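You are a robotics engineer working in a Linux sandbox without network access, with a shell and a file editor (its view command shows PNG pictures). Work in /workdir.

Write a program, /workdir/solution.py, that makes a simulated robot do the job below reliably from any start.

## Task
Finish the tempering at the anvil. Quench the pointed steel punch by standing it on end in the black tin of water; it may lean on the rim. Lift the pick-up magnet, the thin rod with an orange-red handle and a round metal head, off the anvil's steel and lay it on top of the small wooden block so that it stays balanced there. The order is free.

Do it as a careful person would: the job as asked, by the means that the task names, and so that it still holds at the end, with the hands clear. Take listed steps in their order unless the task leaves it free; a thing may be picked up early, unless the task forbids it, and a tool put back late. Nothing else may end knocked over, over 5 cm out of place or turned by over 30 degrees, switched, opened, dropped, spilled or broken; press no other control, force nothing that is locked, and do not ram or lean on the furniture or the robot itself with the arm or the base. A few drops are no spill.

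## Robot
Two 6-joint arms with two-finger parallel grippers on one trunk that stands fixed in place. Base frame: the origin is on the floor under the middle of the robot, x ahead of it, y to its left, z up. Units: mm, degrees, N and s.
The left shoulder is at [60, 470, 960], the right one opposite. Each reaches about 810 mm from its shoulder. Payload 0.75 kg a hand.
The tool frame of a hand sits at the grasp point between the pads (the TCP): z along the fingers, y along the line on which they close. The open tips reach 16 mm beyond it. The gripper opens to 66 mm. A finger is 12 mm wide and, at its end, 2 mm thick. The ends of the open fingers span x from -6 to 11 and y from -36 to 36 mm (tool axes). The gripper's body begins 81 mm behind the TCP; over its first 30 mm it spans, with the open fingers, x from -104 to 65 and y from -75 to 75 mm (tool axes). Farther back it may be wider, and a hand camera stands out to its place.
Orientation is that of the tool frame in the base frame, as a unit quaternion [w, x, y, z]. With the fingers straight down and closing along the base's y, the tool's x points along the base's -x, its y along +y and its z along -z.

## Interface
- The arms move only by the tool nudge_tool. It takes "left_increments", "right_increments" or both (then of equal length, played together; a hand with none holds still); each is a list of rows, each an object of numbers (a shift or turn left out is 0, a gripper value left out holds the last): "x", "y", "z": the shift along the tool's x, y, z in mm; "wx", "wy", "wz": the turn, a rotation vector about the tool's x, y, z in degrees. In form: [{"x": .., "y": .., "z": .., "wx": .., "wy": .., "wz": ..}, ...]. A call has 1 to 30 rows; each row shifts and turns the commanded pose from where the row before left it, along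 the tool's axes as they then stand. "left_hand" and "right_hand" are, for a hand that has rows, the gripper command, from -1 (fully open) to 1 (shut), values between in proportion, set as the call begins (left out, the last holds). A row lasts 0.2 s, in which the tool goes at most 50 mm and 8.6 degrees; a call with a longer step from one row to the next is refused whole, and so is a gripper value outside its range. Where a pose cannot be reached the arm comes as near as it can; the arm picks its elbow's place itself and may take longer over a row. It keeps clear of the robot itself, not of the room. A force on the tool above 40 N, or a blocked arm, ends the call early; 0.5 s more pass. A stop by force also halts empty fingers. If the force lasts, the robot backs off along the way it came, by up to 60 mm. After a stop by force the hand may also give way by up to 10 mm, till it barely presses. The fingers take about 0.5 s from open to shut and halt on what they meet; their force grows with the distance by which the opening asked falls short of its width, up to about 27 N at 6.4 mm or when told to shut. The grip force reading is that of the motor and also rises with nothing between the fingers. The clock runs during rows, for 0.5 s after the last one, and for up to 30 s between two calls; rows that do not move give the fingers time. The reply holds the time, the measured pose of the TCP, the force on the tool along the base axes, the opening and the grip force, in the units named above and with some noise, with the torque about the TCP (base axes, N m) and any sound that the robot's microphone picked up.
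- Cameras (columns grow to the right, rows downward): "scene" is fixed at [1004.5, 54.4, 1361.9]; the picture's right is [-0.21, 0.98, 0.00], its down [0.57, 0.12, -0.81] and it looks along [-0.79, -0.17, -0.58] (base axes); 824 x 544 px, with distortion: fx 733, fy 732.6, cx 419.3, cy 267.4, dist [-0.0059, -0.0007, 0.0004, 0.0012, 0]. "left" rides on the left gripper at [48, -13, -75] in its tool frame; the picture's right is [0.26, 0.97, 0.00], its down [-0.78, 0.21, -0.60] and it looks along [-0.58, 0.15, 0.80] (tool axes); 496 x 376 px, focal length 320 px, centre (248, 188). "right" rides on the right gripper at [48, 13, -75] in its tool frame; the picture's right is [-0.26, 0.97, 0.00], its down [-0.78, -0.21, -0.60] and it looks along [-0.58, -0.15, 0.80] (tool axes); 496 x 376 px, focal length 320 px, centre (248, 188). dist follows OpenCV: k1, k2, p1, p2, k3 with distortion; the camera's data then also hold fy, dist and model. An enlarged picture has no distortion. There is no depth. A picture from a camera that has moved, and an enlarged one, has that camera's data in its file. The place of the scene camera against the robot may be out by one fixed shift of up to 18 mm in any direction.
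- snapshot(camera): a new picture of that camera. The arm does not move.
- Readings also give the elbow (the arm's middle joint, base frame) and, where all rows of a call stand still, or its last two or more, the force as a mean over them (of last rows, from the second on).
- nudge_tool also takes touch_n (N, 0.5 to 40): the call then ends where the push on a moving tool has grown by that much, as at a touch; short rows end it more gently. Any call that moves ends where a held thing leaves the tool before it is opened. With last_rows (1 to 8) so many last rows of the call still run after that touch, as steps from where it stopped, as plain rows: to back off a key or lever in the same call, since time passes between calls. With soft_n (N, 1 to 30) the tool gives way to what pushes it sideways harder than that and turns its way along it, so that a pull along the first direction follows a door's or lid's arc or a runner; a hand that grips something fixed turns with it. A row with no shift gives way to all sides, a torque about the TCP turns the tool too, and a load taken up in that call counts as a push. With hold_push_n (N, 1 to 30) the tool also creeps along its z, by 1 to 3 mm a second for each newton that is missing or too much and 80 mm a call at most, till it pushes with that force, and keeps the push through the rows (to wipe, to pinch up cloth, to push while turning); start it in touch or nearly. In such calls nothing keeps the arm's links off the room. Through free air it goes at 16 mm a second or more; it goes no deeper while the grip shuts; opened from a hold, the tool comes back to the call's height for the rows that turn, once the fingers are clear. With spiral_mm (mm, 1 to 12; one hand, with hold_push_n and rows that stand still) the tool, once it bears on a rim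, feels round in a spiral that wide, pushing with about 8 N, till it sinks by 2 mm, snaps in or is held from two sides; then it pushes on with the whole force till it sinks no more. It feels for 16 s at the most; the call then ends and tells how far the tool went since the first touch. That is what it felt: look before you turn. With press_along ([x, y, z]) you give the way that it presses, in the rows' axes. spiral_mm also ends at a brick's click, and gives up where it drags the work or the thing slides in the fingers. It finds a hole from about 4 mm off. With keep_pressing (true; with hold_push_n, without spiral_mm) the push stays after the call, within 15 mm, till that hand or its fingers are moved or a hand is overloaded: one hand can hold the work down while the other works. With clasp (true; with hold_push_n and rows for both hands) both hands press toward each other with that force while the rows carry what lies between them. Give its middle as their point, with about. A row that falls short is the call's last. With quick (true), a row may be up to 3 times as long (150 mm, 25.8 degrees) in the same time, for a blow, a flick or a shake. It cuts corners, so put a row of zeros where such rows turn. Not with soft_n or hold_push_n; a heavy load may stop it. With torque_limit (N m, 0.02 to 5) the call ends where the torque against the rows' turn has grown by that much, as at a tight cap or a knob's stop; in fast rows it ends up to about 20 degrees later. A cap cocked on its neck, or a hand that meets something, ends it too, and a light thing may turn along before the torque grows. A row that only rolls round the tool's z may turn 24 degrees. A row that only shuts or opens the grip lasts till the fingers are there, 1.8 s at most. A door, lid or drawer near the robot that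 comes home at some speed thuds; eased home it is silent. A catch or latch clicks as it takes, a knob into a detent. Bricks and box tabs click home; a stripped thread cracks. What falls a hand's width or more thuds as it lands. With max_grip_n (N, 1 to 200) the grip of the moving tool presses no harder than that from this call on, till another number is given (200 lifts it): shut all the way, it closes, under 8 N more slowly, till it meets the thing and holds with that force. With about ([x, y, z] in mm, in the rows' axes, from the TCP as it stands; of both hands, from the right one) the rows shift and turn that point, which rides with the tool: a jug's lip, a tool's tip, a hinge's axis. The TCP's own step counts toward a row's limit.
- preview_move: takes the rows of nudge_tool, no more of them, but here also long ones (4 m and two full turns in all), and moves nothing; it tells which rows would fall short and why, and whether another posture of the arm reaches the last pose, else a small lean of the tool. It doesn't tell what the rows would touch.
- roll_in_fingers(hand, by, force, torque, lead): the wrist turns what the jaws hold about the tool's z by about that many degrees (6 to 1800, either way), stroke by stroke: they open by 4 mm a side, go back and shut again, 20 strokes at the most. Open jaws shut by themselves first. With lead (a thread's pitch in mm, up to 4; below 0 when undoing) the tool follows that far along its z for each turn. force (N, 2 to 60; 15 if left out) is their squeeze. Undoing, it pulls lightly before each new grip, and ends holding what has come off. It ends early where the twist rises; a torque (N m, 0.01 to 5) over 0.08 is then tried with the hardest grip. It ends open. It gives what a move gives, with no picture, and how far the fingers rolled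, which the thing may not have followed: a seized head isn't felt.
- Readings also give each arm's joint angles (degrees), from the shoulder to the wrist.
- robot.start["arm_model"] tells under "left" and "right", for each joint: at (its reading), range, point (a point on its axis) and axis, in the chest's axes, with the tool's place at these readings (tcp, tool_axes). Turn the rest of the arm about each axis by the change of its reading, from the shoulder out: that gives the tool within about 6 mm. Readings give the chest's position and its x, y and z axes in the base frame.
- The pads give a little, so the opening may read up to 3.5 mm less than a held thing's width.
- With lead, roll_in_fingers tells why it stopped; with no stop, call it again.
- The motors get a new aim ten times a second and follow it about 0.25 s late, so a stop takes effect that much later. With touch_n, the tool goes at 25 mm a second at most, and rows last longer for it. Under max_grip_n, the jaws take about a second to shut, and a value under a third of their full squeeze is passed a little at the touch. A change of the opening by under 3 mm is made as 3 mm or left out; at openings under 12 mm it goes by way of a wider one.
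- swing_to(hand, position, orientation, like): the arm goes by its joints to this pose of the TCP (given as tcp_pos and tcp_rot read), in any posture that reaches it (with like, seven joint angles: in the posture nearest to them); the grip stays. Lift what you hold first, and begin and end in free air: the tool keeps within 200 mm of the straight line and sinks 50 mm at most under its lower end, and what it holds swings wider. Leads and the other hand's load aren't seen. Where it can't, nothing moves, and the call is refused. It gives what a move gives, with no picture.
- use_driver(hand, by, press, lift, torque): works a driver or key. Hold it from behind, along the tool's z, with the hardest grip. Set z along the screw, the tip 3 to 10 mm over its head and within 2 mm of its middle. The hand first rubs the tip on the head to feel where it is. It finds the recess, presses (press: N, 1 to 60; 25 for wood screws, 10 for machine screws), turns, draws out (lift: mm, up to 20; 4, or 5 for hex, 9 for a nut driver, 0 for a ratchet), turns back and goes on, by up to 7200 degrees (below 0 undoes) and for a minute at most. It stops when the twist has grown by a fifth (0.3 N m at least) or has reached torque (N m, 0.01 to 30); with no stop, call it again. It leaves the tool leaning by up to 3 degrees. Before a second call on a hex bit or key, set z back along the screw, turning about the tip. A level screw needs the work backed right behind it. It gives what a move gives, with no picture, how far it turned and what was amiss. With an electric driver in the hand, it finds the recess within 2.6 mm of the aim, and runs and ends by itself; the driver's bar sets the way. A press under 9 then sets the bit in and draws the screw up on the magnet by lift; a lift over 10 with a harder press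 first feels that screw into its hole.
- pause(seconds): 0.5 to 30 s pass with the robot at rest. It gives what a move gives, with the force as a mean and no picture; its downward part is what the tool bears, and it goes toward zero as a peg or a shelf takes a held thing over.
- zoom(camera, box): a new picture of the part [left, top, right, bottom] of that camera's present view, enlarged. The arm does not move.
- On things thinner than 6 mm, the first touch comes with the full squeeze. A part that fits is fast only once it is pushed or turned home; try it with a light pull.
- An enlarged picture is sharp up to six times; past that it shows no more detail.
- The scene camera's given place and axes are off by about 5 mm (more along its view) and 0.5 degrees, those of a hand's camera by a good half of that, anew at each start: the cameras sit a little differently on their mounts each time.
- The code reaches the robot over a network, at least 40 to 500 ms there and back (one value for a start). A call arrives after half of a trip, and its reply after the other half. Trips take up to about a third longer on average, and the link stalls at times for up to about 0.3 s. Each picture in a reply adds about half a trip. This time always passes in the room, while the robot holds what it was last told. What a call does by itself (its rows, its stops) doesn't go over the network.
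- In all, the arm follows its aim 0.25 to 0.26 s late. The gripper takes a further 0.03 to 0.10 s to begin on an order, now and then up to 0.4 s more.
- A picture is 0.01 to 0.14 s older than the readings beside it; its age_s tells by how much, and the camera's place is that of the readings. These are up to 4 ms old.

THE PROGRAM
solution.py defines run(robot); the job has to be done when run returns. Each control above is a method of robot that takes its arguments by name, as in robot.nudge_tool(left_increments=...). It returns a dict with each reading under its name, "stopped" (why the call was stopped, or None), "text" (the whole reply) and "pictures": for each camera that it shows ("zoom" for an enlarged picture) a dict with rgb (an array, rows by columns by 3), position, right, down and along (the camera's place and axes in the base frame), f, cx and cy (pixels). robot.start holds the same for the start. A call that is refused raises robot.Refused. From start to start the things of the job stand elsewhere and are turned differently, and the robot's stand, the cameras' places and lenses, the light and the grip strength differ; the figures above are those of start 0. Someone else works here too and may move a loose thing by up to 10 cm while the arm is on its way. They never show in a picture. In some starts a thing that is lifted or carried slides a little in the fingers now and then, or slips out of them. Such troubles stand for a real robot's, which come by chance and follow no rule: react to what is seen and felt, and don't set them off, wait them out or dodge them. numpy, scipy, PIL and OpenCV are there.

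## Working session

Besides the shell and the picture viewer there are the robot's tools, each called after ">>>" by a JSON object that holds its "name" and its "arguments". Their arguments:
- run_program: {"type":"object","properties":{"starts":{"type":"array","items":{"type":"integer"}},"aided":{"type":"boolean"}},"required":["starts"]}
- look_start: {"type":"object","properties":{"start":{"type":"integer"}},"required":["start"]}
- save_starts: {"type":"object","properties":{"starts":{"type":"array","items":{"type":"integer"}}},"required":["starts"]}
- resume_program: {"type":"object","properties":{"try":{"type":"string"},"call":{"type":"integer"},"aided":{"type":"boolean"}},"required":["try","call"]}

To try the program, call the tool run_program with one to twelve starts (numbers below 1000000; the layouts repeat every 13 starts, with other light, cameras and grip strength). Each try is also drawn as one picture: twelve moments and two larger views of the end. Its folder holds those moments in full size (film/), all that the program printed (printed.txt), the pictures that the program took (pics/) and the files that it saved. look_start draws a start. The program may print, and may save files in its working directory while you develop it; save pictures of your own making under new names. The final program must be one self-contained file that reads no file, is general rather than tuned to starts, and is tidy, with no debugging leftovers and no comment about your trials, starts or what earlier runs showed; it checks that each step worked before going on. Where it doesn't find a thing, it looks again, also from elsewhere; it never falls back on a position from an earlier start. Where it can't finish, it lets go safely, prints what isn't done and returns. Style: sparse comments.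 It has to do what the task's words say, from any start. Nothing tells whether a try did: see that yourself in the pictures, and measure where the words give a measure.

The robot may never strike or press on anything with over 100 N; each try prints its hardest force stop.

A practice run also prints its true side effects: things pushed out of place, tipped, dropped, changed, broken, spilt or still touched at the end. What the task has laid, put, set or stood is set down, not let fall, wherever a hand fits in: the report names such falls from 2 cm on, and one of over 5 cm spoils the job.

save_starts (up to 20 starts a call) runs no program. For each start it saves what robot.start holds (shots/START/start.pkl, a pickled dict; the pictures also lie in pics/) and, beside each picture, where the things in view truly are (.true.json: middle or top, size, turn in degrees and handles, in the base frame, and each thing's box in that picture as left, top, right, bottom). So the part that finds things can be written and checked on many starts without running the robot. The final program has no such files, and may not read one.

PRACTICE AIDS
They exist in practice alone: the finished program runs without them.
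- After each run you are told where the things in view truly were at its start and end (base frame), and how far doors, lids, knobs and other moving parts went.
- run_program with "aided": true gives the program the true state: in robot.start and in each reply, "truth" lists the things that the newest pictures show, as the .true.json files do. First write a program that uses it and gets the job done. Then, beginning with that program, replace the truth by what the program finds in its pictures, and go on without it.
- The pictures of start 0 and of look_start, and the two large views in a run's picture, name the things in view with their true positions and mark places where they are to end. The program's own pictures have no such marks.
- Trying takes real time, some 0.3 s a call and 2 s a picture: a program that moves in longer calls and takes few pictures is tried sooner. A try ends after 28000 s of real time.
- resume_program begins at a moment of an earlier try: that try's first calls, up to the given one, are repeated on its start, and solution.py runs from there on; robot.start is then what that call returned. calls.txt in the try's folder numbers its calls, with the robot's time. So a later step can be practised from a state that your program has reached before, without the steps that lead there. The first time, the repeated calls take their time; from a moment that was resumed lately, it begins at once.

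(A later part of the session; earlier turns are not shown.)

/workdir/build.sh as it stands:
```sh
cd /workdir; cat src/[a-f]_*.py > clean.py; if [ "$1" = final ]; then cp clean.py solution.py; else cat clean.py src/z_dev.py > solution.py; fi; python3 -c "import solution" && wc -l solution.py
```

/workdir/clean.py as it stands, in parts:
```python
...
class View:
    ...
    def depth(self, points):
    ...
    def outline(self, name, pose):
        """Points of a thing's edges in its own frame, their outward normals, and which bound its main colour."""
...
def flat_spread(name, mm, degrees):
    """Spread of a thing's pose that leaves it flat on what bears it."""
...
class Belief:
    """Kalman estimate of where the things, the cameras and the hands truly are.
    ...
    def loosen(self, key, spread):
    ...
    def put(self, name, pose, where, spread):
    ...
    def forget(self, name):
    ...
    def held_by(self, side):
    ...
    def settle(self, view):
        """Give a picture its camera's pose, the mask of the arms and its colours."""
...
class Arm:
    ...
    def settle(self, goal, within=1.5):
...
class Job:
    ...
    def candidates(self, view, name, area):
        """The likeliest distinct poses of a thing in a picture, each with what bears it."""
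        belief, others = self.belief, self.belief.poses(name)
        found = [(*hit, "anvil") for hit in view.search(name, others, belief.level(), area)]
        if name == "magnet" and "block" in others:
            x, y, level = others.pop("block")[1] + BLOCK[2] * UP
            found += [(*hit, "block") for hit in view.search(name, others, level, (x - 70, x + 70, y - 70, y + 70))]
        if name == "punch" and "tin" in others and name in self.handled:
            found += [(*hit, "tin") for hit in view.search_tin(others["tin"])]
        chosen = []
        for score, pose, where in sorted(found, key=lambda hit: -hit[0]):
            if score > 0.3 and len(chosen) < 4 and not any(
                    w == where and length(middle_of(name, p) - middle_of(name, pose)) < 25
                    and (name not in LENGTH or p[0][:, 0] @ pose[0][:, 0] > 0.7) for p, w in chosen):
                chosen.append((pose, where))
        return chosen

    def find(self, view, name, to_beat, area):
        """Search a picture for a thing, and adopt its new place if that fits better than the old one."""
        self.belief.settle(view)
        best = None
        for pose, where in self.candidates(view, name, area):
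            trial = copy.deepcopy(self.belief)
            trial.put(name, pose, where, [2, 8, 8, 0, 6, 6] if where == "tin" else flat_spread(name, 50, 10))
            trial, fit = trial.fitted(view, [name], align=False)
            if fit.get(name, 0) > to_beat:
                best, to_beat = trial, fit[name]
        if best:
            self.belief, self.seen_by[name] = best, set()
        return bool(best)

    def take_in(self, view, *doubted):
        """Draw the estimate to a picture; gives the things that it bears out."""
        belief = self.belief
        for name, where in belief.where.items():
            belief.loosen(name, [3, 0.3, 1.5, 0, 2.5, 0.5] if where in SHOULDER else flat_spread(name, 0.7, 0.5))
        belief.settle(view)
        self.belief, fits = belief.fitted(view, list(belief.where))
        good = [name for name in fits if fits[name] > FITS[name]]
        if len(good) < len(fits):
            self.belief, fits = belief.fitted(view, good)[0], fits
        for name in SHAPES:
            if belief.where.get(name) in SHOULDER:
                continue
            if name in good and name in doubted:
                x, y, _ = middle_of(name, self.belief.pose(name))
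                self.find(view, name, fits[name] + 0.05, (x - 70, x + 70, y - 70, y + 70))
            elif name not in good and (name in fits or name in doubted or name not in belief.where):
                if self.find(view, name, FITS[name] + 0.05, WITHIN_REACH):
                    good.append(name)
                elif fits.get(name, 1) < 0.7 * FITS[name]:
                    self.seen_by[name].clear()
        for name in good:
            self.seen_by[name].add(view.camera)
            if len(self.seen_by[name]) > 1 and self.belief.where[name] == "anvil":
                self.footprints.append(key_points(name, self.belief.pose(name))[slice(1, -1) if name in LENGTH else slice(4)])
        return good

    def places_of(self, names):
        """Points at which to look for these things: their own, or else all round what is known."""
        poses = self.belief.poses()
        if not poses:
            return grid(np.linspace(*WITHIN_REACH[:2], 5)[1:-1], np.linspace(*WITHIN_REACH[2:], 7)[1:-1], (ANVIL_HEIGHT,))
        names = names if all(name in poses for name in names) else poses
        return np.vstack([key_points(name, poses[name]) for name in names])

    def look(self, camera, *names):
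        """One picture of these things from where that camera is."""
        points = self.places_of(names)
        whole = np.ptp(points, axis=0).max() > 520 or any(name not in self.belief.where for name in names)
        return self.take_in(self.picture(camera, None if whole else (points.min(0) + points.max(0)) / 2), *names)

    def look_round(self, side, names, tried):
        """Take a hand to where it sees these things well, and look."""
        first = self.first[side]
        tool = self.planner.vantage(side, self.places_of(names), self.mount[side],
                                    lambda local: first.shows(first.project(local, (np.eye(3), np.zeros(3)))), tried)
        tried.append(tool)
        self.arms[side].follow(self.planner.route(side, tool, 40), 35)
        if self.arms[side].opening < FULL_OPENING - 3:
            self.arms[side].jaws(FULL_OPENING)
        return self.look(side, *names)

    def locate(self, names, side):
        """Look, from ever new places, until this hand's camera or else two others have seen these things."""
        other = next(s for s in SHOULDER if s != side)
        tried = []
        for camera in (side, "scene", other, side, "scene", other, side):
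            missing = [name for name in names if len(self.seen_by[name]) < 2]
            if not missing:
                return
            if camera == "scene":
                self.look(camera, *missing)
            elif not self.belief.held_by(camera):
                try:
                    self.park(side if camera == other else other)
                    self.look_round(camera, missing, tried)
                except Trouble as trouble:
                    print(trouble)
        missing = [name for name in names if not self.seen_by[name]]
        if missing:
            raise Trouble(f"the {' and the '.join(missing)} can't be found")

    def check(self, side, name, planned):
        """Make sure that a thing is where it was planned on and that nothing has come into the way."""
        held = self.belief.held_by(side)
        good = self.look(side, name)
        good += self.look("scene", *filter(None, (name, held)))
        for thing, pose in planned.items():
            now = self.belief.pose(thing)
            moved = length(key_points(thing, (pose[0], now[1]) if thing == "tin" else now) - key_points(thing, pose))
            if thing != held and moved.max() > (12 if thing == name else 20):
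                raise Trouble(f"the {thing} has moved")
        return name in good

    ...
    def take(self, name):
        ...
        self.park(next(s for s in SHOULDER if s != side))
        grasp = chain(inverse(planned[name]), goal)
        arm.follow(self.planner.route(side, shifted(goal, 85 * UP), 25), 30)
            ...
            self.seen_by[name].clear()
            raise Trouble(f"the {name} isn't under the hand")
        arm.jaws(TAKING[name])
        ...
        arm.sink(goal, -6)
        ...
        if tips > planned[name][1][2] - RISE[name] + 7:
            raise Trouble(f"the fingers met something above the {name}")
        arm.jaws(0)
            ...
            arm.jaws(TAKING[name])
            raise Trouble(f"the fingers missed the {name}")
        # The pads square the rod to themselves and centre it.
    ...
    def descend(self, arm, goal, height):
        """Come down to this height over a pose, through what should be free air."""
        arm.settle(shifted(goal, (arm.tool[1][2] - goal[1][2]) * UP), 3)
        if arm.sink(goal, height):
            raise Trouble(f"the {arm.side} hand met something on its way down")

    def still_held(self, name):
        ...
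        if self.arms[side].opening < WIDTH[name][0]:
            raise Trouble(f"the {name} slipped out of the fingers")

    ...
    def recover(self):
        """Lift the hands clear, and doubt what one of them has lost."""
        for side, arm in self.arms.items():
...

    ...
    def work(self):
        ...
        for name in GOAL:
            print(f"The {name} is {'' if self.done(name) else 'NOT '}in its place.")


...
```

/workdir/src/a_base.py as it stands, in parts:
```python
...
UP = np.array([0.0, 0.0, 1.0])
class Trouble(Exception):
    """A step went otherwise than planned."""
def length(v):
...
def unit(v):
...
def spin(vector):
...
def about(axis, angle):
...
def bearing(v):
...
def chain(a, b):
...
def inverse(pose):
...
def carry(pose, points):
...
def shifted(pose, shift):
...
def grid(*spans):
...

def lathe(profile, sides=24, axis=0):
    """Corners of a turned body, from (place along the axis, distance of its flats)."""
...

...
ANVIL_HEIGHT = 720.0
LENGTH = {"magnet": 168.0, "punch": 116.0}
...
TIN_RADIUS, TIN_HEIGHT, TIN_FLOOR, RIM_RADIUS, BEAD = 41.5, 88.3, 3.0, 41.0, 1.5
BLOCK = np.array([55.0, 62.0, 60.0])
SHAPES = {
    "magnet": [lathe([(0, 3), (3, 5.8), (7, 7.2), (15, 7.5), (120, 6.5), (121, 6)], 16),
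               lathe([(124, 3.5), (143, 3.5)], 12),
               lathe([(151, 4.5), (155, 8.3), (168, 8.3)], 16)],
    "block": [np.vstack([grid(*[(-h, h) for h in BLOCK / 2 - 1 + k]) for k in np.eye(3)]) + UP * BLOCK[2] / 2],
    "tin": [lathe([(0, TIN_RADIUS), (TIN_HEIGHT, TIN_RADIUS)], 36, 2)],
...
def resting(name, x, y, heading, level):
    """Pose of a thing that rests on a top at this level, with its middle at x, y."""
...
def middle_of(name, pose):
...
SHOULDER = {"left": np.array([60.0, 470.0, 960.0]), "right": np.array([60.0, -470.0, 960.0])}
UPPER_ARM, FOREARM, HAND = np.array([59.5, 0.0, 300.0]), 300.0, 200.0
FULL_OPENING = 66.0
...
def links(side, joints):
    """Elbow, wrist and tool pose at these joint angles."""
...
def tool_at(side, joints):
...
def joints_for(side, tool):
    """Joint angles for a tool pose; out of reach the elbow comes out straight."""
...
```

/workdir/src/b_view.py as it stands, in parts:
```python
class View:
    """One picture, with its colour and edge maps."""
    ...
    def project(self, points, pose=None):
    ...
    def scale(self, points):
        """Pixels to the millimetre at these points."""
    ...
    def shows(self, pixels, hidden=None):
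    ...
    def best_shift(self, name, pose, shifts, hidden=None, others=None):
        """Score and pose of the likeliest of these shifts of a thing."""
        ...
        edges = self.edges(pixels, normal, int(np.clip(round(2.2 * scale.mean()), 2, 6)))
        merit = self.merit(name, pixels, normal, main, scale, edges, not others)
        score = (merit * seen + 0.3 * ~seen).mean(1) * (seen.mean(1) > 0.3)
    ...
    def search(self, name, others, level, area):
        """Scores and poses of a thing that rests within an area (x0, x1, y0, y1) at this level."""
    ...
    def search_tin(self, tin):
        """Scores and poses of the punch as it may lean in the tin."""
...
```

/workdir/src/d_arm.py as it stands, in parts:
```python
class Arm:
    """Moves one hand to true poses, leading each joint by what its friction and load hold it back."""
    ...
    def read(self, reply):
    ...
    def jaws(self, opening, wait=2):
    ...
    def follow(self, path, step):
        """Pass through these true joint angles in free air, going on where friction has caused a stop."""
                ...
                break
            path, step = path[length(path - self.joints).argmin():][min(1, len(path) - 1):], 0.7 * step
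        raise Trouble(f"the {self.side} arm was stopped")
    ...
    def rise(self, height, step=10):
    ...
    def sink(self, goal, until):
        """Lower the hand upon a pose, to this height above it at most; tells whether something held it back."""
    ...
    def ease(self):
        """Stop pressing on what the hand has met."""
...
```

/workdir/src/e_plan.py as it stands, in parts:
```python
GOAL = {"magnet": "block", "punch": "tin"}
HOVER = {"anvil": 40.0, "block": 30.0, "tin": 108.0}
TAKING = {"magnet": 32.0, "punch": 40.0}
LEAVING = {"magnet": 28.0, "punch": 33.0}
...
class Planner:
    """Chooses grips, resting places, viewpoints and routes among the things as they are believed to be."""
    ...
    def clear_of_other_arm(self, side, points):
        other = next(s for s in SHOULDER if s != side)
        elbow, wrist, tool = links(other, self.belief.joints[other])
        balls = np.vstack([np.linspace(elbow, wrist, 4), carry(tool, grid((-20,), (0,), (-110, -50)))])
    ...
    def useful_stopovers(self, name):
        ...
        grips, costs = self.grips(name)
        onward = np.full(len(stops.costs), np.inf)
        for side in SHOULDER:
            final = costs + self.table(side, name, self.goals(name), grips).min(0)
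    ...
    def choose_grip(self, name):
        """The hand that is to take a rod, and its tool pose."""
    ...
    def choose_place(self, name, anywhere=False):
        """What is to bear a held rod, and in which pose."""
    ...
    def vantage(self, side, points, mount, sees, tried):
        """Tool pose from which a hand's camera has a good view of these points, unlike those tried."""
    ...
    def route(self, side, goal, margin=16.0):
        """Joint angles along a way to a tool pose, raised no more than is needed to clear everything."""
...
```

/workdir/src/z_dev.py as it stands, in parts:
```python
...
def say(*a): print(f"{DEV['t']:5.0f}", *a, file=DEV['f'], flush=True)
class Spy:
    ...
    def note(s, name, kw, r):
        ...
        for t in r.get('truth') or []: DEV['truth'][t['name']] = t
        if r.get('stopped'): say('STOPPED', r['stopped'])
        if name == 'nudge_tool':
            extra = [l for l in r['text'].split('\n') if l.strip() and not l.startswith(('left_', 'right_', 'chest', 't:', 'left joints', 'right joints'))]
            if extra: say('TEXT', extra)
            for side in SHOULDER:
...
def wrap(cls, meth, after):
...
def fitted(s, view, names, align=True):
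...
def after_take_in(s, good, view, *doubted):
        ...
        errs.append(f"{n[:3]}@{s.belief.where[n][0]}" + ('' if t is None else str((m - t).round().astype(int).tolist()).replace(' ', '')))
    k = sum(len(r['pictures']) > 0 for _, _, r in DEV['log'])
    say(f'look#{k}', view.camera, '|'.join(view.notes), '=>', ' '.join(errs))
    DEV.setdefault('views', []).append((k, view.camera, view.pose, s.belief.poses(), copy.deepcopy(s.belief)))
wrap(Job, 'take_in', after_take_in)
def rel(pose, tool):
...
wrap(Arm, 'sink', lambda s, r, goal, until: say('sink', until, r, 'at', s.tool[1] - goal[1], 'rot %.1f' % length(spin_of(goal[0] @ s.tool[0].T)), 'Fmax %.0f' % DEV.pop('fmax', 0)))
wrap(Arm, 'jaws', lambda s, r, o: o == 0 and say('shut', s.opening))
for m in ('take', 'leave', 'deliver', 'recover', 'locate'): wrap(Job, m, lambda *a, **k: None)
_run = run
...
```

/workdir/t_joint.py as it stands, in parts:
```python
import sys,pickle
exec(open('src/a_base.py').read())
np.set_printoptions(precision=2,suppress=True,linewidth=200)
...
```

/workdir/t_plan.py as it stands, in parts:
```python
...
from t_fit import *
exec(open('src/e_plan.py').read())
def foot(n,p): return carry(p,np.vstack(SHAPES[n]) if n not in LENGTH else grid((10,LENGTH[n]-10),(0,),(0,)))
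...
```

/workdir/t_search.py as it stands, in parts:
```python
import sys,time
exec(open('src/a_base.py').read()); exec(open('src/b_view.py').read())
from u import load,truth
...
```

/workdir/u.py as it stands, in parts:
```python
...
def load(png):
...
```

```bash
cd /workdir; python3 - <<'E'
s=open('src/d_arm.py').read()
s=s.replace("path, step = path[length(path - self.joints).argmin():][min(1, len(path) - 1):], 0.7 * step","path, step = path[min(length(path - self.joints).argmin() + 1, len(path) - 1):], 0.7 * step")
open('src/d_arm.py','w').write(s)
s=open('src/b_view.py').read()
s=s.replace("edges, not others)","edges, others is None)")
s+='''
    def search_hand(self, name, pose, tool):
        """Scores and poses of a rod that may have slid or swung between the pads."""
        found = []
        for angle in range(-60, 61, 4):
            turn = spin(angle * tool[0][:, 1])
            swung = turn @ pose[0], tool[1] + turn @ (pose[1] - tool[1])
            shifts = grid(np.arange(-30, 31, 2), (0,), np.arange(-6, 7, 3)) @ swung[0].T
            found.append(self.best_shift(name, swung, shifts, others={}))
        return found
'''
open('src/b_view.py','w').write(s)
s=open('src/a_base.py').read()
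s=s.replace('''UPPER_ARM, FOREARM''','''OTHER = {"left": "right", "right": "left"}
UPPER_ARM, FOREARM''',1)
open('src/a_base.py','w').write(s)
s=open('src/e_plan.py').read()
s=s.replace('''        other = next(s for s in SHOULDER if s != side)
        elbow, wrist, tool = links(other, self.belief.joints[other])''','''        elbow, wrist, tool = links(OTHER[side], self.belief.joints[OTHER[side]])''')
s=s.replace('''        onward = np.full(len(stops.costs), np.inf)
''','''        onward = np.full(len(stops.costs), np.inf)
''')
open('src/e_plan.py','w').write(s)
E
cat > src/f_job.py <<'E'


PARKED = {"left": np.array([-10.0, -15, 100, 0, 90, 0]), "right": np.array([10.0, -15, 100, 0, 90, 0])}
WITHIN_REACH = (330, 700, -430, 350)
WIDTH = {"magnet": (9.0, 19.0), "punch": (14.0, 26.0)}
FITS = {"magnet": 0.42, "block": 0.45, "tin": 0.42, "punch": 0.45}
IN_TIN, IN_HAND = [2, 8, 8, 0, 6, 6], [3, 0.3, 1.5, 0, 2.5, 0.5]
ZOOM_SCALE = 2.0


def key_points(name, pose):
    if name in LENGTH:
        return carry(pose, grid(np.linspace(0, LENGTH[name], 6), (0,), (0,)))
    if name == "tin":
        return pose[1] + lathe([(0, 30), (TIN_HEIGHT, 30)], 4, 2)
    return carry(pose, grid((-27, 27), (-30, 30), (0, BLOCK[2])))


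def apart(name, a, b):
    """How far a thing's ends or corners go between two poses."""
    return length(key_points(name, a)[:, None] - key_points(name, b))[np.diag_indices(6)].max()


class Lookout:
    """Keeps the estimate up to date from pictures."""

    def __init__(self, robot):
        self.robot, self.belief = robot, Belief()
        self.arms = {side: Arm(self, side) for side in SHOULDER}
        self.first = {camera: View(camera, picture) for camera, picture in robot.start["pictures"].items()}
        self.mount = {side: chain(inverse(self.arms[side].tool), self.first[side].given) for side in SHOULDER}
        self.seen, self.handled, self.footprints = set(), set(), []
        self.point_lead = 0.0

    @property
    def planner(self):
        return Planner(self.belief, self.footprints)

    def picture(self, camera, at):
        if camera != "scene" or at is None:
            return View(camera, self.robot.snapshot(camera=camera)["pictures"][camera])
        scene = self.first["scene"]
        half = scene.size / 2 * min(1.0, scene.scale(at) / ZOOM_SCALE)
        centre = np.clip(scene.project(at[None], self.belief.camera(scene))[0], half, scene.size - half)
        box = [int(v) for v in (*(centre - half), *(centre + half))]
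        return View(camera, self.robot.zoom(camera=camera, box=box)["pictures"]["zoom"])

    def candidates(self, view, name, area):
        """The likeliest distinct poses of a thing in a picture, each with what bears it."""
        belief, others = self.belief, self.belief.poses(name)
        side = belief.where.get(name)
        if side in SHOULDER:
            found = [(*hit, side) for hit in view.search_hand(name, belief.pose(name), belief.tool(side))]
        else:
            found = [(*hit, "anvil") for hit in view.search(name, others, belief.level(), area)]
            if name == "magnet" and "block" in others:
                block = others.pop("block")[1]
                found += [(*hit, "block") for hit in view.search(name, others, block[2] + BLOCK[2], square(block, 45))]
            if name == "punch" and "tin" in others and name in self.handled:
                found += [(*hit, "tin") for hit in view.search_tin(others["tin"])]
        chosen = []
        for score, pose, where in sorted(found, key=lambda hit: -hit[0]):
            if score > 0.3 and len(chosen) < 4 and not any(w == where and apart(name, p, pose) < 30 for p, w in chosen):
                chosen.append((pose, where))
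        return chosen

    def find(self, view, name, to_beat, area):
        """Search a picture for a thing, and adopt its new place if that fits better than the old one."""
        self.belief.settle(view)
        best = None
        for pose, where in self.candidates(view, name, area):
            trial = copy.deepcopy(self.belief)
            spread = IN_HAND if where in SHOULDER else IN_TIN if where == "tin" else flat_spread(name, 50, 10)
            trial.put(name, pose, where, spread)
            trial, fit = trial.fitted(view, [name], align=False)
            if fit.get(name, 0) > to_beat:
                best, to_beat = trial, fit[name]
        if best and name == "punch" and name in self.belief.where:
            old, new = self.belief.pose(name), best.pose(name)
            stayed = length(middle_of(name, old) - middle_of(name, new)) < 20
            self.point_lead *= stayed * old[0][:, 0] @ new[0][:, 0]
        self.belief = best or self.belief
        return bool(best)

    def weigh_ends(self, view):
        """Add up, over the pictures, which end of the lying punch looks more like its point."""
        turn, place = self.belief.pose("punch")
        trials = []
        for pose in ((turn, place), (turn @ about("z", 180), place + LENGTH["punch"] * turn[:, 0])):
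            trial = copy.deepcopy(self.belief)
            trial.put("punch", pose, "anvil", flat_spread("punch", 5, 3))
            trials.append(trial.fitted(view, ["punch"], align=False))
        if all(fit for _, fit in trials):
            self.point_lead += trials[0][1]["punch"] - trials[1][1]["punch"]
        if self.point_lead < 0:
            self.belief, self.point_lead = trials[1][0], -self.point_lead

    def take_in(self, view, *doubted):
        """Draw the estimate to a picture; gives the things that it bears out."""
        before = self.belief
        for name, where in before.where.items():
            before.loosen(name, IN_HAND if where in SHOULDER else flat_spread(name, 0.7, 0.5))
        before.settle(view)
        self.belief, fits = before.fitted(view, list(before.where))
        good = [name for name in fits if fits[name] > FITS[name]]
        if len(good) < len(fits):
            self.belief = before.fitted(view, good)[0]
        for name in SHAPES:
            if name in good and name in doubted:
                self.find(view, name, fits[name] + 0.05, square(middle_of(name, self.belief.pose(name)), 70))
            elif name not in good and (name in fits or name in doubted or name not in before.where):
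                if self.find(view, name, FITS[name] + 0.05, WITHIN_REACH):
                    good.append(name)
                elif fits.get(name, 1) < 0.7 * FITS[name]:
                    self.seen.discard(name)
        if "punch" in good and self.belief.where["punch"] == "anvil":
            self.weigh_ends(view)
        self.seen.update(good)
        return good

    def places_of(self, names):
        """Points at which to look for these things: their own, or else all round what is known."""
        poses = self.belief.poses()
        if not poses:
            return grid(np.linspace(*WITHIN_REACH[:2], 5)[1:-1], np.linspace(*WITHIN_REACH[2:], 7)[1:-1], (ANVIL_HEIGHT,))
        names = names if all(name in poses for name in names) else poses
        return np.vstack([key_points(name, poses[name]) for name in names])

    def look(self, camera, *names):
        """One picture of these things from where that camera is."""
        points = self.places_of(names)
        whole = np.ptp(points, axis=0).max() > 520 or any(name not in self.belief.where for name in names)
        return self.take_in(self.picture(camera, None if whole else (points.min(0) + points.max(0)) / 2), *names)

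    def look_round(self, side, names, tried):
        """Take a hand to where it sees these things well, and look."""
        first = self.first[side]
        tool = self.planner.vantage(side, self.places_of(names), self.mount[side],
                                    lambda local: first.shows(first.project(local, (np.eye(3), np.zeros(3)))), tried)
        tried.append(tool)
        self.arms[side].follow(self.planner.route(side, tool, 40), 35)
        if self.arms[side].opening < FULL_OPENING - 3:
            self.arms[side].jaws(FULL_OPENING)
        self.look(side, *names)

    def park(self, side):
        if not self.belief.held_by(side) and np.abs(self.arms[side].joints - PARKED[side]).max() > 12:
            self.arms[side].follow(self.planner.route(side, tool_at(side, PARKED[side]), 40), 35)

    def locate(self, *names):
        """Look, from ever new places, until these things are seen."""
        tried = []
        for camera in ("scene", "right", "left") * 2 + ("scene",):
            missing = [name for name in names if name not in self.seen]
            if not missing:
                return
            try:
                for side in SHOULDER:
                    if side != camera:
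                        self.park(side)
                if camera == "scene":
                    self.look(camera, *missing)
                elif not self.belief.held_by(camera):
                    self.look_round(camera, missing, tried)
            except Trouble as trouble:
                print(trouble)
        missing = [name for name in names if name not in self.seen]
        if missing:
            raise Trouble(f"the {' and the '.join(missing)} can't be found")

    def check(self, side, name, planned):
        """Make sure that all is as it was planned on; tells whether the thing was seen."""
        held = self.belief.held_by(side)
        names = {name, held} - {None}
        good = self.look(side, *names) + self.look("scene", *names)
        for thing, pose in planned.items():
            now = self.belief.pose(thing)
            if thing == held:
                now = chain(inverse(self.belief.tool(side)), now)
            if apart(thing, pose, now) > (12 if thing in names else 20):
                raise Trouble(f"the {thing} has moved")
        return name in good


class Job(Lookout):
    def descend(self, arm, goal, height):
        """Come down to this height over a pose, through what should be free air."""
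        if arm.sink(goal, height):
            raise Trouble(f"the {arm.side} hand met something on its way down")

    def take(self, name):
        planned = self.belief.poses()
        self.footprints += [key_points(thing, pose)[1:-1] if thing in LENGTH else key_points(thing, pose)
                            for thing, pose in planned.items() if self.belief.where[thing] == "anvil"]
        side, goal = self.planner.choose_grip(name)
        arm, grasp = self.arms[side], chain(inverse(planned[name]), goal)
        self.park(OTHER[side])
        arm.follow(self.planner.route(side, shifted(goal, 85 * UP), 35), 30)
        arm.jaws(TAKING[name] + 12)
        seen = self.check(side, name, planned)
        self.descend(arm, chain(self.belief.pose(name), grasp), 32)
        if not (self.check(side, name, planned) or seen):
            self.seen.discard(name)
            raise Trouble(f"the {name} isn't under the hand")
        arm.jaws(TAKING[name])
        goal = chain(self.belief.pose(name), grasp)
        self.descend(arm, goal, 20)
        arm.sink(goal, -8)
        arm.ease()
        if arm.tool[1][2] > goal[1][2] + 6:
            raise Trouble(f"the fingers met something above the {name}")
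        arm.jaws(0)
        if not WIDTH[name][0] < arm.opening < WIDTH[name][1]:
            self.seen.discard(name)
            arm.jaws(TAKING[name])
            raise Trouble(f"the fingers missed the {name}")
        # The pads square the rod to themselves and centre it.
        turn, place = chain(inverse(arm.tool), self.belief.pose(name))
        along = unit(turn[:, 0] * [1, 0, 1])
        across = np.sign(turn[1, 1]) * np.array([0.0, 1.0, 0.0])
        pose = chain(arm.tool, (np.column_stack([along, across, np.cross(along, across)]), place * [1, 0, 1]))
        self.belief.put(name, pose, side, IN_HAND)
        self.handled.add(name)
        arm.rise(HOVER["anvil"] - 10, 6)

    def still_held(self, name):
        if self.arms[self.belief.where[name]].opening < WIDTH[name][0]:
            raise Trouble(f"the {name} slipped out of the fingers")

    def leave(self, name, anywhere=False):
        side = self.belief.where[name]
        arm, planned = self.arms[side], self.belief.poses()
        planned[name] = chain(inverse(arm.tool), planned[name])
        self.still_held(name)
        where, pose = self.planner.choose_place(name, anywhere)

        def goal():
            shift = self.belief.pose(where)[1] - planned[where][1] if where in planned else 0
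            return chain(shifted(pose, shift), chain(inverse(self.belief.pose(name)), arm.tool))

        def check():
            self.still_held(name)
            if not self.check(side, where if where in planned else name, planned) and where in planned:
                self.seen.discard(where)
                raise Trouble(f"the {where} isn't under the {name}")

        arm.follow(self.planner.route(side, shifted(goal(), HOVER[where] * UP)), 15)
        check()
        self.descend(arm, goal(), 18)
        self.still_held(name)
        touched = arm.sink(goal(), -12)
        arm.ease()
        check()
        if not touched or arm.tool[1][2] > goal()[1][2] + 9:
            raise Trouble(f"the {name} didn't come to rest on the {where}")
        pose = self.belief.pose(name)
        arm.jaws(LEAVING[name], 6)
        if where == "tin":
            self.belief.put(name, pose, where, IN_TIN)
        else:
            level = self.belief.level() + BLOCK[2] * (where == "block")
            pose = resting(name, *middle_of(name, pose)[:2], bearing(pose[0][:, 0]), level)
            self.belief.put(name, pose, where, flat_spread(name, 3, 2))
        self.seen.discard(name)
        arm.rise(70, 7)
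        self.look(side, name)
        self.look("scene", name)

    def recover(self):
        """Lift the hands clear, and doubt what one of them has lost."""
        for side, arm in self.arms.items():
            name = self.belief.held_by(side)
            if name and arm.opening < WIDTH[name][0]:
                self.belief.forget(name)
                self.seen.discard(name)
            if arm.tool[1][2] < self.belief.level() + 80:
                arm.rise(40, 8)

    def done(self, name):
        return self.belief.where.get(name) == GOAL[name] and name in self.seen

    def step(self, name):
        """Bring a rod one move nearer to its place."""
        if self.belief.where.get(name) not in SHOULDER:
            self.locate(*SHAPES)
            if self.done(name):
                return
            self.take(name)
        self.locate(GOAL[name])
        self.leave(name)

    def survey(self):
        for side in SHOULDER:
            self.park(side)
        self.look("scene", *SHAPES)

    def work(self):
        for side in SHOULDER:
            self.belief = self.belief.fitted(self.first[side], [side])[0]
        self.take_in(self.first["scene"])
        self.footprints.append(self.places_of(SHAPES)[:1])
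        self.survey()
        tries = dict.fromkeys(GOAL, 0)
        while min(tries[name] + 99 * self.done(name) for name in GOAL) < 9:
            name = min(GOAL, key=lambda name: (self.belief.where.get(name) not in SHOULDER, self.done(name), tries[name] // 5))
            tries[name] += 1
            if tries[name] > 12:
                break
            try:
                self.step(name)
                if all(map(self.done, GOAL)):
                    self.survey()
            except Trouble as trouble:
                print(trouble)
                self.recover()
        for side in SHOULDER:
            self.park(side)
        for name in GOAL:
            print(f"The {name} is {'' if self.done(name) else 'NOT '}in its place.")


def run(robot):
    Job(robot).work()
E
python3 - <<'E'
s=open('/workdir/src/a_base.py').read()
s=s.replace('''def lathe(''','''def square(centre, half):
    return centre[0] - half, centre[0] + half, centre[1] - half, centre[1] + half


def lathe(''',1)
open('/workdir/src/a_base.py','w').write(s)
s=open('/workdir/src/f_job.py').read()
s=s.replace('''    return length(key_points(name, a)[:, None] - key_points(name, b))[np.diag_indices(6)].max()''','''    gaps = length(key_points(name, a)[:, None] - key_points(name, b))
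    return (gaps.diagonal() if name in LENGTH else gaps.min(1)).max()''')
open('/workdir/src/f_job.py','w').write(s)
s=open('/workdir/src/z_dev.py').read()
s=s.replace("wrap(Job, 'take_in', after_take_in)","wrap(Lookout, 'take_in', after_take_in)")
s=s.replace("for m in ('take', 'leave', 'deliver', 'recover', 'locate'): wrap(Job, m, lambda *a, **k: None)","for m in ('take', 'leave', 'step', 'recover'): wrap(Job, m, lambda *a, **k: None)")
s=s.replace("wrap(Arm, 'jaws', lambda s, r, o: o","wrap(Arm, 'jaws', lambda s, r, o, *a: o")
s=s.replace("'=>', ' '.join(errs))","'=>', ' '.join(errs), 'lead %.2f' % s.point_lead)")
s=s.replace("if r.get('stopped'): say('STOPPED', r['stopped'])","if r.get('stopped'): say('STOPPED', r['stopped'].replace('(the readings are from after the stop); the commanded pose is now the measured one', ''), [joints_for(d, (Rotation.from_quat(np.roll(r[d + '_tcp_rot'], -1)).as_matrix(), np.array(r[d + '_tcp_pos'])))[1:3].round() for d in SHOULDER if d + '_increments' in kw])")
s=s.replace("if extra: say('TEXT', extra)","extra = [l for l in extra if not l.startswith(('stops so far', 'stopped in'))]\n            if extra: say('TEXT', extra)")
open('/workdir/src/z_dev.py','w').write(s)
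E
sh build.sh
```

```text
1318 solution.py
```

>>> {"name": "run_program", "arguments": {"starts": [0,1], "aided": true}}

```text
start 0: the program ran to its end; ended at 259 s after 114 calls; force stops 0; side effects: none; picture: runs/011_start0/film.png
truly, at the start (base frame, mm): stout centre punch middle [445.0, -20.0, 731.0], turned 90.0 degrees; old tin middle [478.0, 128.0, 764.0], turned -156.0 degrees; pick-up magnet middle [498.0, -11.0, 728.0], turned 6.0 degrees; timber block middle [514.0, -268.0, 750.0], turned 133.0 degrees; gas forge plug middle [512.0, -505.0, 930.0], turned 90.0 degrees; magnet inner tube middle [502.0, -39.0, 728.0], slid to 74.0 (shut 0.0, open 74.0); magnet handle middle [505.0, -67.0, 728.0], slid to 85.0 (shut 0.0, open 85.0); gas forge cord middle [615.0, -531.0, 820.0]
truly, at the end (base frame, mm): stout centre punch middle [478.0, 127.0, 769.0], turned 51.0 degrees; old tin middle [476.0, 126.0, 764.0], turned -156.0 degrees; pick-up magnet middle [514.0, -244.0, 788.0], turned 9.0 degrees; timber block middle [514.0, -268.0, 750.0], turned 133.0 degrees; gas forge plug middle [512.0, -505.0, 930.0], turned 90.0 degrees; magnet handle middle [523.0, -300.0, 788.0], slid to 85.0 (shut 0.0, open 85.0); magnet inner tube middle [518.0, -272.0, 788.0], slid to 74.0 (shut 0.0, open 74.0); gas forge cord middle [615.0, -531.0, 820.0]
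truly, parts that move: magnet inner tube slides from 0 (shut) to 74 (open) mm: 74 at the start, 74 to 74 on the way, 74 at the end; magnet handle slides from 0 (shut) to 85 (open) mm: 85 at the start, 85 to 85 on the way, 85 at the end
the right hand met something on its way down
The magnet is in its place.
The punch is in its place.

start 1: the program ran to its end; ended at 163 s after 77 calls; force stops 0; side effects: none; picture: runs/011_start1/film.png
truly, at the start (base frame, mm): stout centre punch middle [445.0, -20.0, 731.0], turned 90.0 degrees; old tin middle [441.0, 118.0, 764.0], turned -84.0 degrees; pick-up magnet middle [498.0, -10.0, 728.0], turned 6.0 degrees; timber block middle [505.0, -264.0, 750.0], turned 171.0 degrees; magnet handle middle [505.0, -67.0, 728.0], slid to 85.0 (shut 0.0, open 85.0); gas forge plug middle [512.0, -505.0, 930.0], turned 90.0 degrees
truly, at the end (base frame, mm): stout centre punch middle [454.0, 135.0, 780.0], turned -130.0 degrees; old tin middle [442.0, 119.0, 764.0], turned -84.0 degrees; pick-up magnet middle [500.0, -242.0, 788.0], turned 19.0 degrees; timber block middle [505.0, -264.0, 750.0], turned 171.0 degrees; magnet handle middle [518.0, -296.0, 788.0], slid to 85.0 (shut 0.0, open 85.0); magnet inner tube middle [509.0, -269.0, 788.0], slid to 74.0 (shut 0.0, open 74.0)
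truly, parts that move: magnet handle slides from 0 (shut) to 85 (open) mm: 85 at the start, 85 to 85 on the way, 85 at the end; magnet inner tube slides from 0 (shut) to 74 (open) mm: 74 at the start, 74 to 74 on the way, 74 at the end
the magnet has moved
The magnet is in its place.
The punch is in its place.
```

View /workdir/runs/011_start0/film.png

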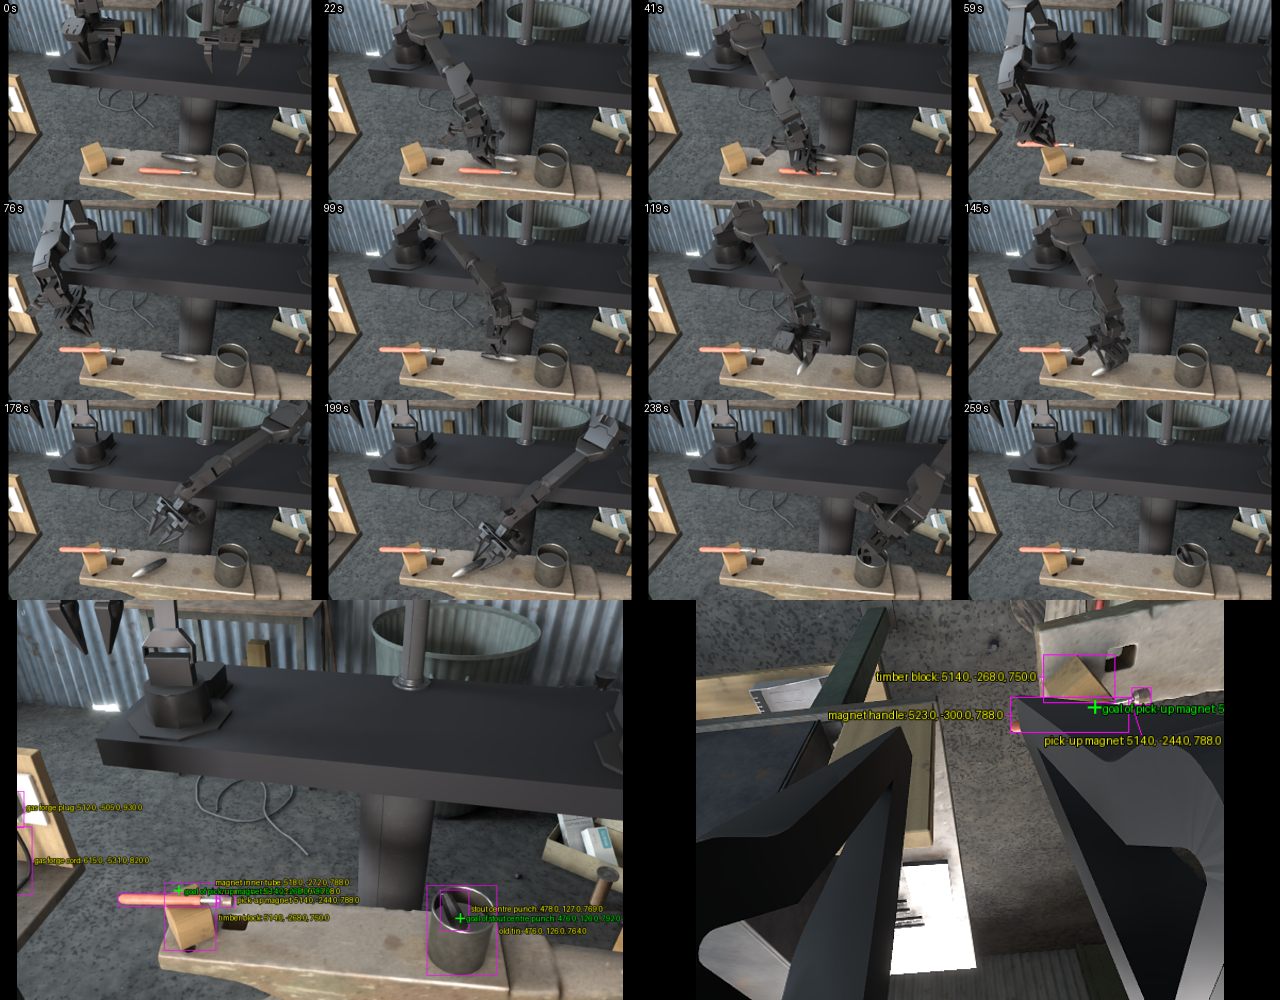

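```bash
cd /workdir; cat > d.sh <<'E'
# compact log: sh d.sh RUN [looks]
if [ -n "$2" ]; then sed -E 's/\|\?[a-z]*\.?[0-9.]*//g; s/(mag|blo|tin|pun)@/\1/g' runs/$1/dev.txt | sed 's/  */ /g' | cut -c1-170; else grep -v 'look#' runs/$1/dev.txt | sed 's/  */ /g' | cut -c1-170; fi
E
sh d.sh 011_start0; grep 'look#' runs/011_start0/dev.txt | tail -8 | cut -c1-250;  grep 'look#' runs/011_start1/dev.txt | tail -6 | cut -c1-250
```

```text
 8 grip magnet right s=94 a=18 r=-5 flip=True lee 8
 23 sink 32 False at [ 1.5 -0.5 32.3] rot 0.2 Fmax 29
 29 sink 20 False at [ 2.3 -0.4 22.4] rot 0.2 Fmax 6
 38 sink -8 True at [1.2 2.1 1. ] rot 0.4 Fmax 19
 41 shut 14.1
 44 place magnet block [ 511. -266. 788.] h=100
 59 sink 18 False at [-0.2 -1.2 19.6] rot 0.3 Fmax 28
 64 sink -12 True at [ 1.9 1.7 -0.4] rot 0.8 Fmax 20
 74 grip punch right s=56 a=6 r=-5 flip=False lee 9
 95 sink 32 False at [-3.8 -2.8 28.6] rot 1.0 Fmax 29
 101 sink 20 False at [-1.1 0. 19. ] rot 0.3 Fmax 12
 106 sink -8 True at [3.6 3.6 1.6] rot 0.8 Fmax 28
 109 shut 22.4
 112 place punch anvil [485. -47. 731.] h=-15
 125 sink 18 True at [ 1.1 2.8 29.2] rot 1.0 Fmax 28
 125 TROUBLE the right hand met something on its way down
 128 place punch anvil [490. -97. 731.] h=-45
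 138 sink 18 False at [ 0.4 0.6 19.6] rot 0.2 Fmax 27
 148 sink -12 True at [ 4. 2. -1.2] rot 1.0 Fmax 23
 158 grip punch left s=19 a=42 r=0 flip=True lee 7
 189 sink 32 False at [-0.9 0.6 27.9] rot 0.6 Fmax 24
 196 sink 20 False at [-2.1 0.7 17.4] rot 0.4 Fmax 23
 201 sink -8 True at [ 2.5 -2.4 1.6] rot 0.7 Fmax 25
 204 shut 21.7
 208 place punch tin [470. 120. 784.] h=60
 231 sink 18 False at [-0.8 -1.2 17. ] rot 0.3 Fmax 28
 236 sink -12 True at [-0.2 -1.7 1.4] rot 0.5 Fmax 12
 258 calls 115 cpu 47
  189 look#28 scene mag.64 blo.92 pun.68|?apun.69|?apun.59|?apun.35|?apun.35|?apun.69|?apun.64 => mag@b[-3,-2,-1] blo@a[-3,1,-1] tin@a[-2,3,0] pun@a[-2,3,0] lead 0.65
  219 look#29 left blo.03 pun.82|pun.81|?ablo.20|?ablo.29|?ablo.19|?ablo.29|?atin.29|?atin.23|?atin.18|?atin.25|?lpun.54|?lpun.51|?lpun.36|?lpun.34 => mag@b[-3,-2,-1] blo@a[-3,1,-1] tin@a[-3,3,0] pun@l[-3,-7,8] lead 0.65
  219 look#30 scene tin.60 pun.65|?atin.59|?atin.19|?lpun.69|?lpun.20|?lpun.21|?lpun.22 => mag@b[-3,-2,-1] blo@a[-3,0,-1] tin@a[-2,2,0] pun@l[0,2,1] lead 0.65
  237 look#31 left tin.49 pun.80|?atin.20|?lpun.62|?lpun.83|?lpun.44|?lpun.41 => mag@b[-2,-3,0] blo@a[-3,0,-1] tin@a[-1,2,1] pun@l[-1,1,1] lead 0.65
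  237 look#32 scene tin.58|?atin.58|?lpun.26|?lpun.35|?l|?lpun.27 => mag@b[-2,-3,0] blo@a[-3,0,-1] tin@a[-1,2,1] pun@l[-1,1,0] lead 0.65
  246 look#33 left |?a|?a|?apun.30|?apun.30 => mag@b[-2,-3,0] blo@a[-3,0,-1] tin@a[1,4,1] pun@t[-6,-10,14] lead 0.65
  246 look#34 scene tin.58 pun.26|tin.58|?tpun.68|?apun.42|?tpun.47|?apun.41 => mag@b[-2,-3,0] blo@a[-3,0,-1] tin@a[0,2,1] pun@t[-2,0,5] lead 0.61
  258 look#35 scene mag.66 blo.91 tin.64 pun.61|?bmag.66|?amag.44|?bmag.53|?amag.37|?ablo.90|?ablo.24|?ablo.31|?ablo.30|?atin.20|?atin.12|?tpun.68|?tpun.59|?tpun.40|?tpun.43 => mag@b[-2,-3,0] blo@a[-2,0,-1] tin@a[0,2,1] pun@t[-2,1,2] lead 0.61
  138 look#22 scene tin.65|?atin.27|?r|?r|?r|?rpun.20 => mag@b[19,-11,0] blo@a[14,3,0] tin@a[14,2,1] pun@r[15,3,0] lead 0.35
  145 look#23 right |?apun.31|?apun.31|?apun.19 => mag@b[19,-11,0] blo@a[14,3,0] tin@a[13,1,1] pun@t[10,-3,2] lead 0.35
  145 look#24 scene tin.64 pun.75|?tpun.80|?apun.50|?apun.48|?tpun.44 => mag@b[19,-11,0] blo@a[14,3,0] tin@a[14,1,1] pun@t[14,2,0] lead 0.35
  156 look#25 scene mag.28 blo.88 tin.76|blo.88 tin.76|?amag.17|?amag.16|?bmag.39|?bmag.27|?ablo.50|?apun.40|?apun.40|?apun.39|?apun.39 => mag@b[19,-11,0] blo@a[14,3,0] tin@a[14,1,1] pun@t[14,2,0] lead 0.35
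  156 look#26 scene mag.77 blo.84|?bmag.82|?amag.47|?bmag.70|?amag.34 => mag@b[16,-2,1] blo@a[14,3,0] tin@a[14,1,1] pun@t[14,1,0] lead 0.35
  156 look#27 scene mag.61 blo.89 tin.77|?amag.17|?amag.16|?bmag.36|?bmag.25|?ablo.38|?atin.48|?apun.41|?apun.40|?apun.40|?apun.41 => mag@b[15,-1,1] blo@a[14,3,0] tin@a[14,1,1] pun@t[14,1,0] lead 0.35
```

```bash
cd /workdir; python3 t_tau.py runs/011_start0 108-150 | sed 's/  */ /g; s/T \[.*\] F/F/'; sh d.sh 011_start1 looks | sed -n '3,32p'
```

```text
 109 r op22 z743 q [61. 52.] da [0. 0. 0.] dq [-0.1 0.1 -0.1] lag [ 0.04 -0.88 1.04] tau [0.4 0.4 0.1] F2 
 112 r op22 z762 q [59. 51.] da [-0.3 -4.1 -1.2] dq [-0. -1.7 -0.7] lag [-0.22 -3.24 0.49] tau [0.2 6.5 3.5] F12 
 119 r op22 z773 q [57. 54.] da [-4.8 -0.8 2. ] dq [-4.9 -2. 2.3] lag [-0.16 -2.02 0.25] tau [ 0.6 3.3 -1.3] F28 
 120 r op22 z773 q [57. 54.] da [0. 0. 0.] dq [-0. -0. 0.1] lag [-0.14 -2. 0.19] tau [ 0.3 4.7 -0.4] F27 
 125 r op22 z774 q [57. 53.] da [-0.4 2.8 -1.8] dq [-0.2 0.5 -1.1] lag [-0.31 0.26 -0.59] tau [ 0.1 -1.5 1.8] F24 
 128 r op22 z818 q [53. 52.] da [ 0.3 -6.9 -0.8] dq [-0. -4. -0.9] lag [-0.01 -2.65 -0.44] tau [-0.2 6.6 1.6] F20 
 132 r op22 z790 q [56. 52.] da [-2.5 5.3 0.4] dq [-2.3 2.6 -0.3] lag [-0.22 0.01 0.3 ] tau [ 0.2 -1.1 0.2] F7 
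 136 r op22 z766 q [58. 52.] da [-0. 2.1 0.5] dq [-0. 2.4 0.2] lag [-0.19 -0.29 0.53] tau [ 0. -1.5 2.1] F27 
 138 r op22 z763 q [58. 52.] da [-0. 0.3 0.1] dq [0. 0.2 0.2] lag [-0.2 -0.1 0.45] tau [ 0.6 -2.4 0.8] F19 
 139 r op22 z751 q [60. 52.] da [ 0. 1.7 -0.3] dq [-0.1 1.2 0.2] lag [-0.13 0.37 -0.03] tau [ 0.6 -1.7 -1.4] F6 
 142 r op22 z743 q [61. 52.] da [ 0. 0.8 -0.1] dq [-0. 0.9 -0.4] lag [-0.08 0.2 0.22] tau [ 0.7 -2.8 -0.2] F12 
 145 r op22 z743 q [61. 52.] da [ 0. 0.5 -0. ] dq [-0. 0.1 -0.1] lag [-0.03 0.63 0.3 ] tau [ 0. -3.3 0.6] F22 
 148 r op22 z743 q [61. 51.] da [ 0. 0.4 -0.1] dq [-0. 0.2 -0.3] lag [-0.03 0.87 0.5 ] tau [ 0.2 -4.1 0.2] F23 
 150 r op22 z743 q [61. 51.] da [-0. -1.8 -0.4] dq [ 0. 0.1 -0.3] lag [-0.05 -1.07 0.34] tau [-0.5 1.5 1.4] F7 
 8 grip magnet right s=94 a=18 r=-5 flip=True lee 7
 17 look#3 right mag.71 pun.60 => maga[5,-4,0] bloa[4,-2,0] tina[4,-2,0] puna[4,-1,0] lead 0.19
 17 look#4 scene mag.92 blo.85 => maga[5,-5,0] bloa[4,-2,0] tina[4,-2,0] puna[4,-2,0] lead 0.19
 22 sink 32 False at [-0.1 0.5 31.7] rot 0.3 Fmax 24
 22 look#5 right mag.78 pun.70 => maga[10,0,0] bloa[9,2,0] tina[10,2,0] puna[10,3,0] lead 0.19
 22 look#6 scene blo.85 => maga[10,0,0] bloa[9,2,0] tina[10,2,0] puna[10,3,0] lead 0.19
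 30 sink 20 False at [-0.5 0.8 20.3] rot 0.3 Fmax 27
 39 sink -8 True at [0.8 1.7 0.2] rot 0.5 Fmax 29
 42 shut 13.9
 45 place magnet block [ 514. -262. 788.] h=110
 54 look#7 right mag.72 blo.87 => magr[12,1,2] bloa[12,2,0] tina[12,2,0] puna[12,2,0] lead 0.19
 54 look#8 scene => magr[12,1,2] bloa[12,2,0] tina[12,2,0] puna[12,2,0] lead 0.19
 58 sink 18 False at [-0. 0.3 19.3] rot 0.7 Fmax 20
 62 sink -12 True at [1.9 1.2 1.9] rot 0.8 Fmax 15
 64 look#9 right mag.68 blo.91 => magr[12,0,1] bloa[12,3,0] tina[13,2,0] puna[13,3,0] lead 0.19
 64 look#10 scene pun.82 => magr[13,1,1] bloa[12,3,0] tina[13,2,0] puna[12,3,0] lead 0.19
 72 look#11 right mag.77 blo.89 => magb[13,0,0] bloa[12,3,0] tina[13,3,0] puna[12,3,0] lead 0.19
 72 look#12 scene => maga[123,-24,-60] bloa[12,3,0] tina[13,3,0] puna[12,3,0] lead 0.19
 72 grip magnet right s=105 a=-12 r=5 flip=False lee 6
 78 look#13 right mag.08 blo.83|blo.83 => maga[124,-24,-60] bloa[13,3,0] tina[13,3,0] puna[13,3,0] lead 0.19
 78 look#14 scene blo.62 => magb[18,-11,0] bloa[13,3,0] tina[13,3,0] puna[13,3,0] lead 0.19
 78 TROUBLE the magnet has moved
 78 grip punch right s=19 a=36 r=-5 flip=True lee 18
 87 look#15 right pun.63 => magb[18,-11,0] bloa[13,3,0] tina[13,3,0] puna[13,3,0] lead 0.25
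 87 look#16 scene tin.66 pun.83 => magb[18,-11,0] bloa[13,3,0] tina[13,3,0] puna[13,3,0] lead 0.32
 94 sink 32 False at [ 0.4 0.9 32.4] rot 0.1 Fmax 21
 94 look#17 right pun.68 => magb[18,-11,0] bloa[13,3,0] tina[13,3,0] puna[13,3,0] lead 0.35
 94 look#18 scene tin.66 => magb[18,-11,0] bloa[13,3,0] tina[13,2,1] puna[13,3,0] lead 0.35
 101 sink 20 False at [ 0. 0.9 21. ] rot 0.1 Fmax 12
 105 sink -8 True at [2.5 1.9 1.6] rot 0.9 Fmax 23
```

```bash
cd /workdir; cat > ov.py <<'E'
# overlay beliefs on a run's pictures: python3 ov.py RUN k1 k2 ... -> v/ov.png
import sys,pickle
exec(open('clean.py').read())
run=sys.argv[1]; log=pickle.load(open(f'runs/{run}/log.pkl','rb')); views=pickle.load(open(f'runs/{run}/views.pkl','rb'))
pics=[r['pictures'] for _,_,r in log if r['pictures']]
out=[]
for k in map(int,sys.argv[2:]):
    kk,cam,pose,P,b=next(v for v in views if v[0]==k); p=pics[k-1]; p=p.get('zoom') or p[cam]
    v=View(cam,p); v.pose=pose; img=np.ascontiguousarray(p['rgb'][...,::-1]).copy(); s=640/img.shape[1]; img=cv2.resize(img,None,fx=s,fy=s,interpolation=cv2.INTER_CUBIC if s>1 else cv2.INTER_AREA)
    for n,ps in P.items():
        if v.depth(middle_of(n,ps))<30: continue
        for u in v.project(carry(ps,v.outline(n,ps)[0]))[::2]: cv2.circle(img,tuple(((u+.5)*s).astype(int).tolist()),1,(0,255,0),-1)
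    cv2.putText(img,f'#{k} {cam}',(5,18),0,.6,(0,255,255),2); out.append(np.pad(img,((0,max(0,486-len(img))),(0,0),(0,0)))[:486])
if len(out)%2 and len(out)>1: out.append(0*out[0])
cv2.imwrite('v/ov.png',out[0] if len(out)==1 else np.vstack([np.hstack(out[i:i+2]) for i in range(0,len(out),2)]))
E
python3 ov.py 011_start1 12 14 25 24; grep "look#12\|look#14" runs/011_start1/dev.txt | cut -c1-200
```

```text
   72 look#12 scene |?amag.46|?amag.49|?amag.36|?amag.57 => mag@a[123,-24,-60] blo@a[12,3,0] tin@a[13,3,0] pun@a[12,3,0] lead 0.19
   78 look#14 scene blo.62|?amag.54|?bmag.60|?a|?bmag.70 => mag@b[18,-11,0] blo@a[13,3,0] tin@a[13,3,0] pun@a[13,3,0] lead 0.19
```

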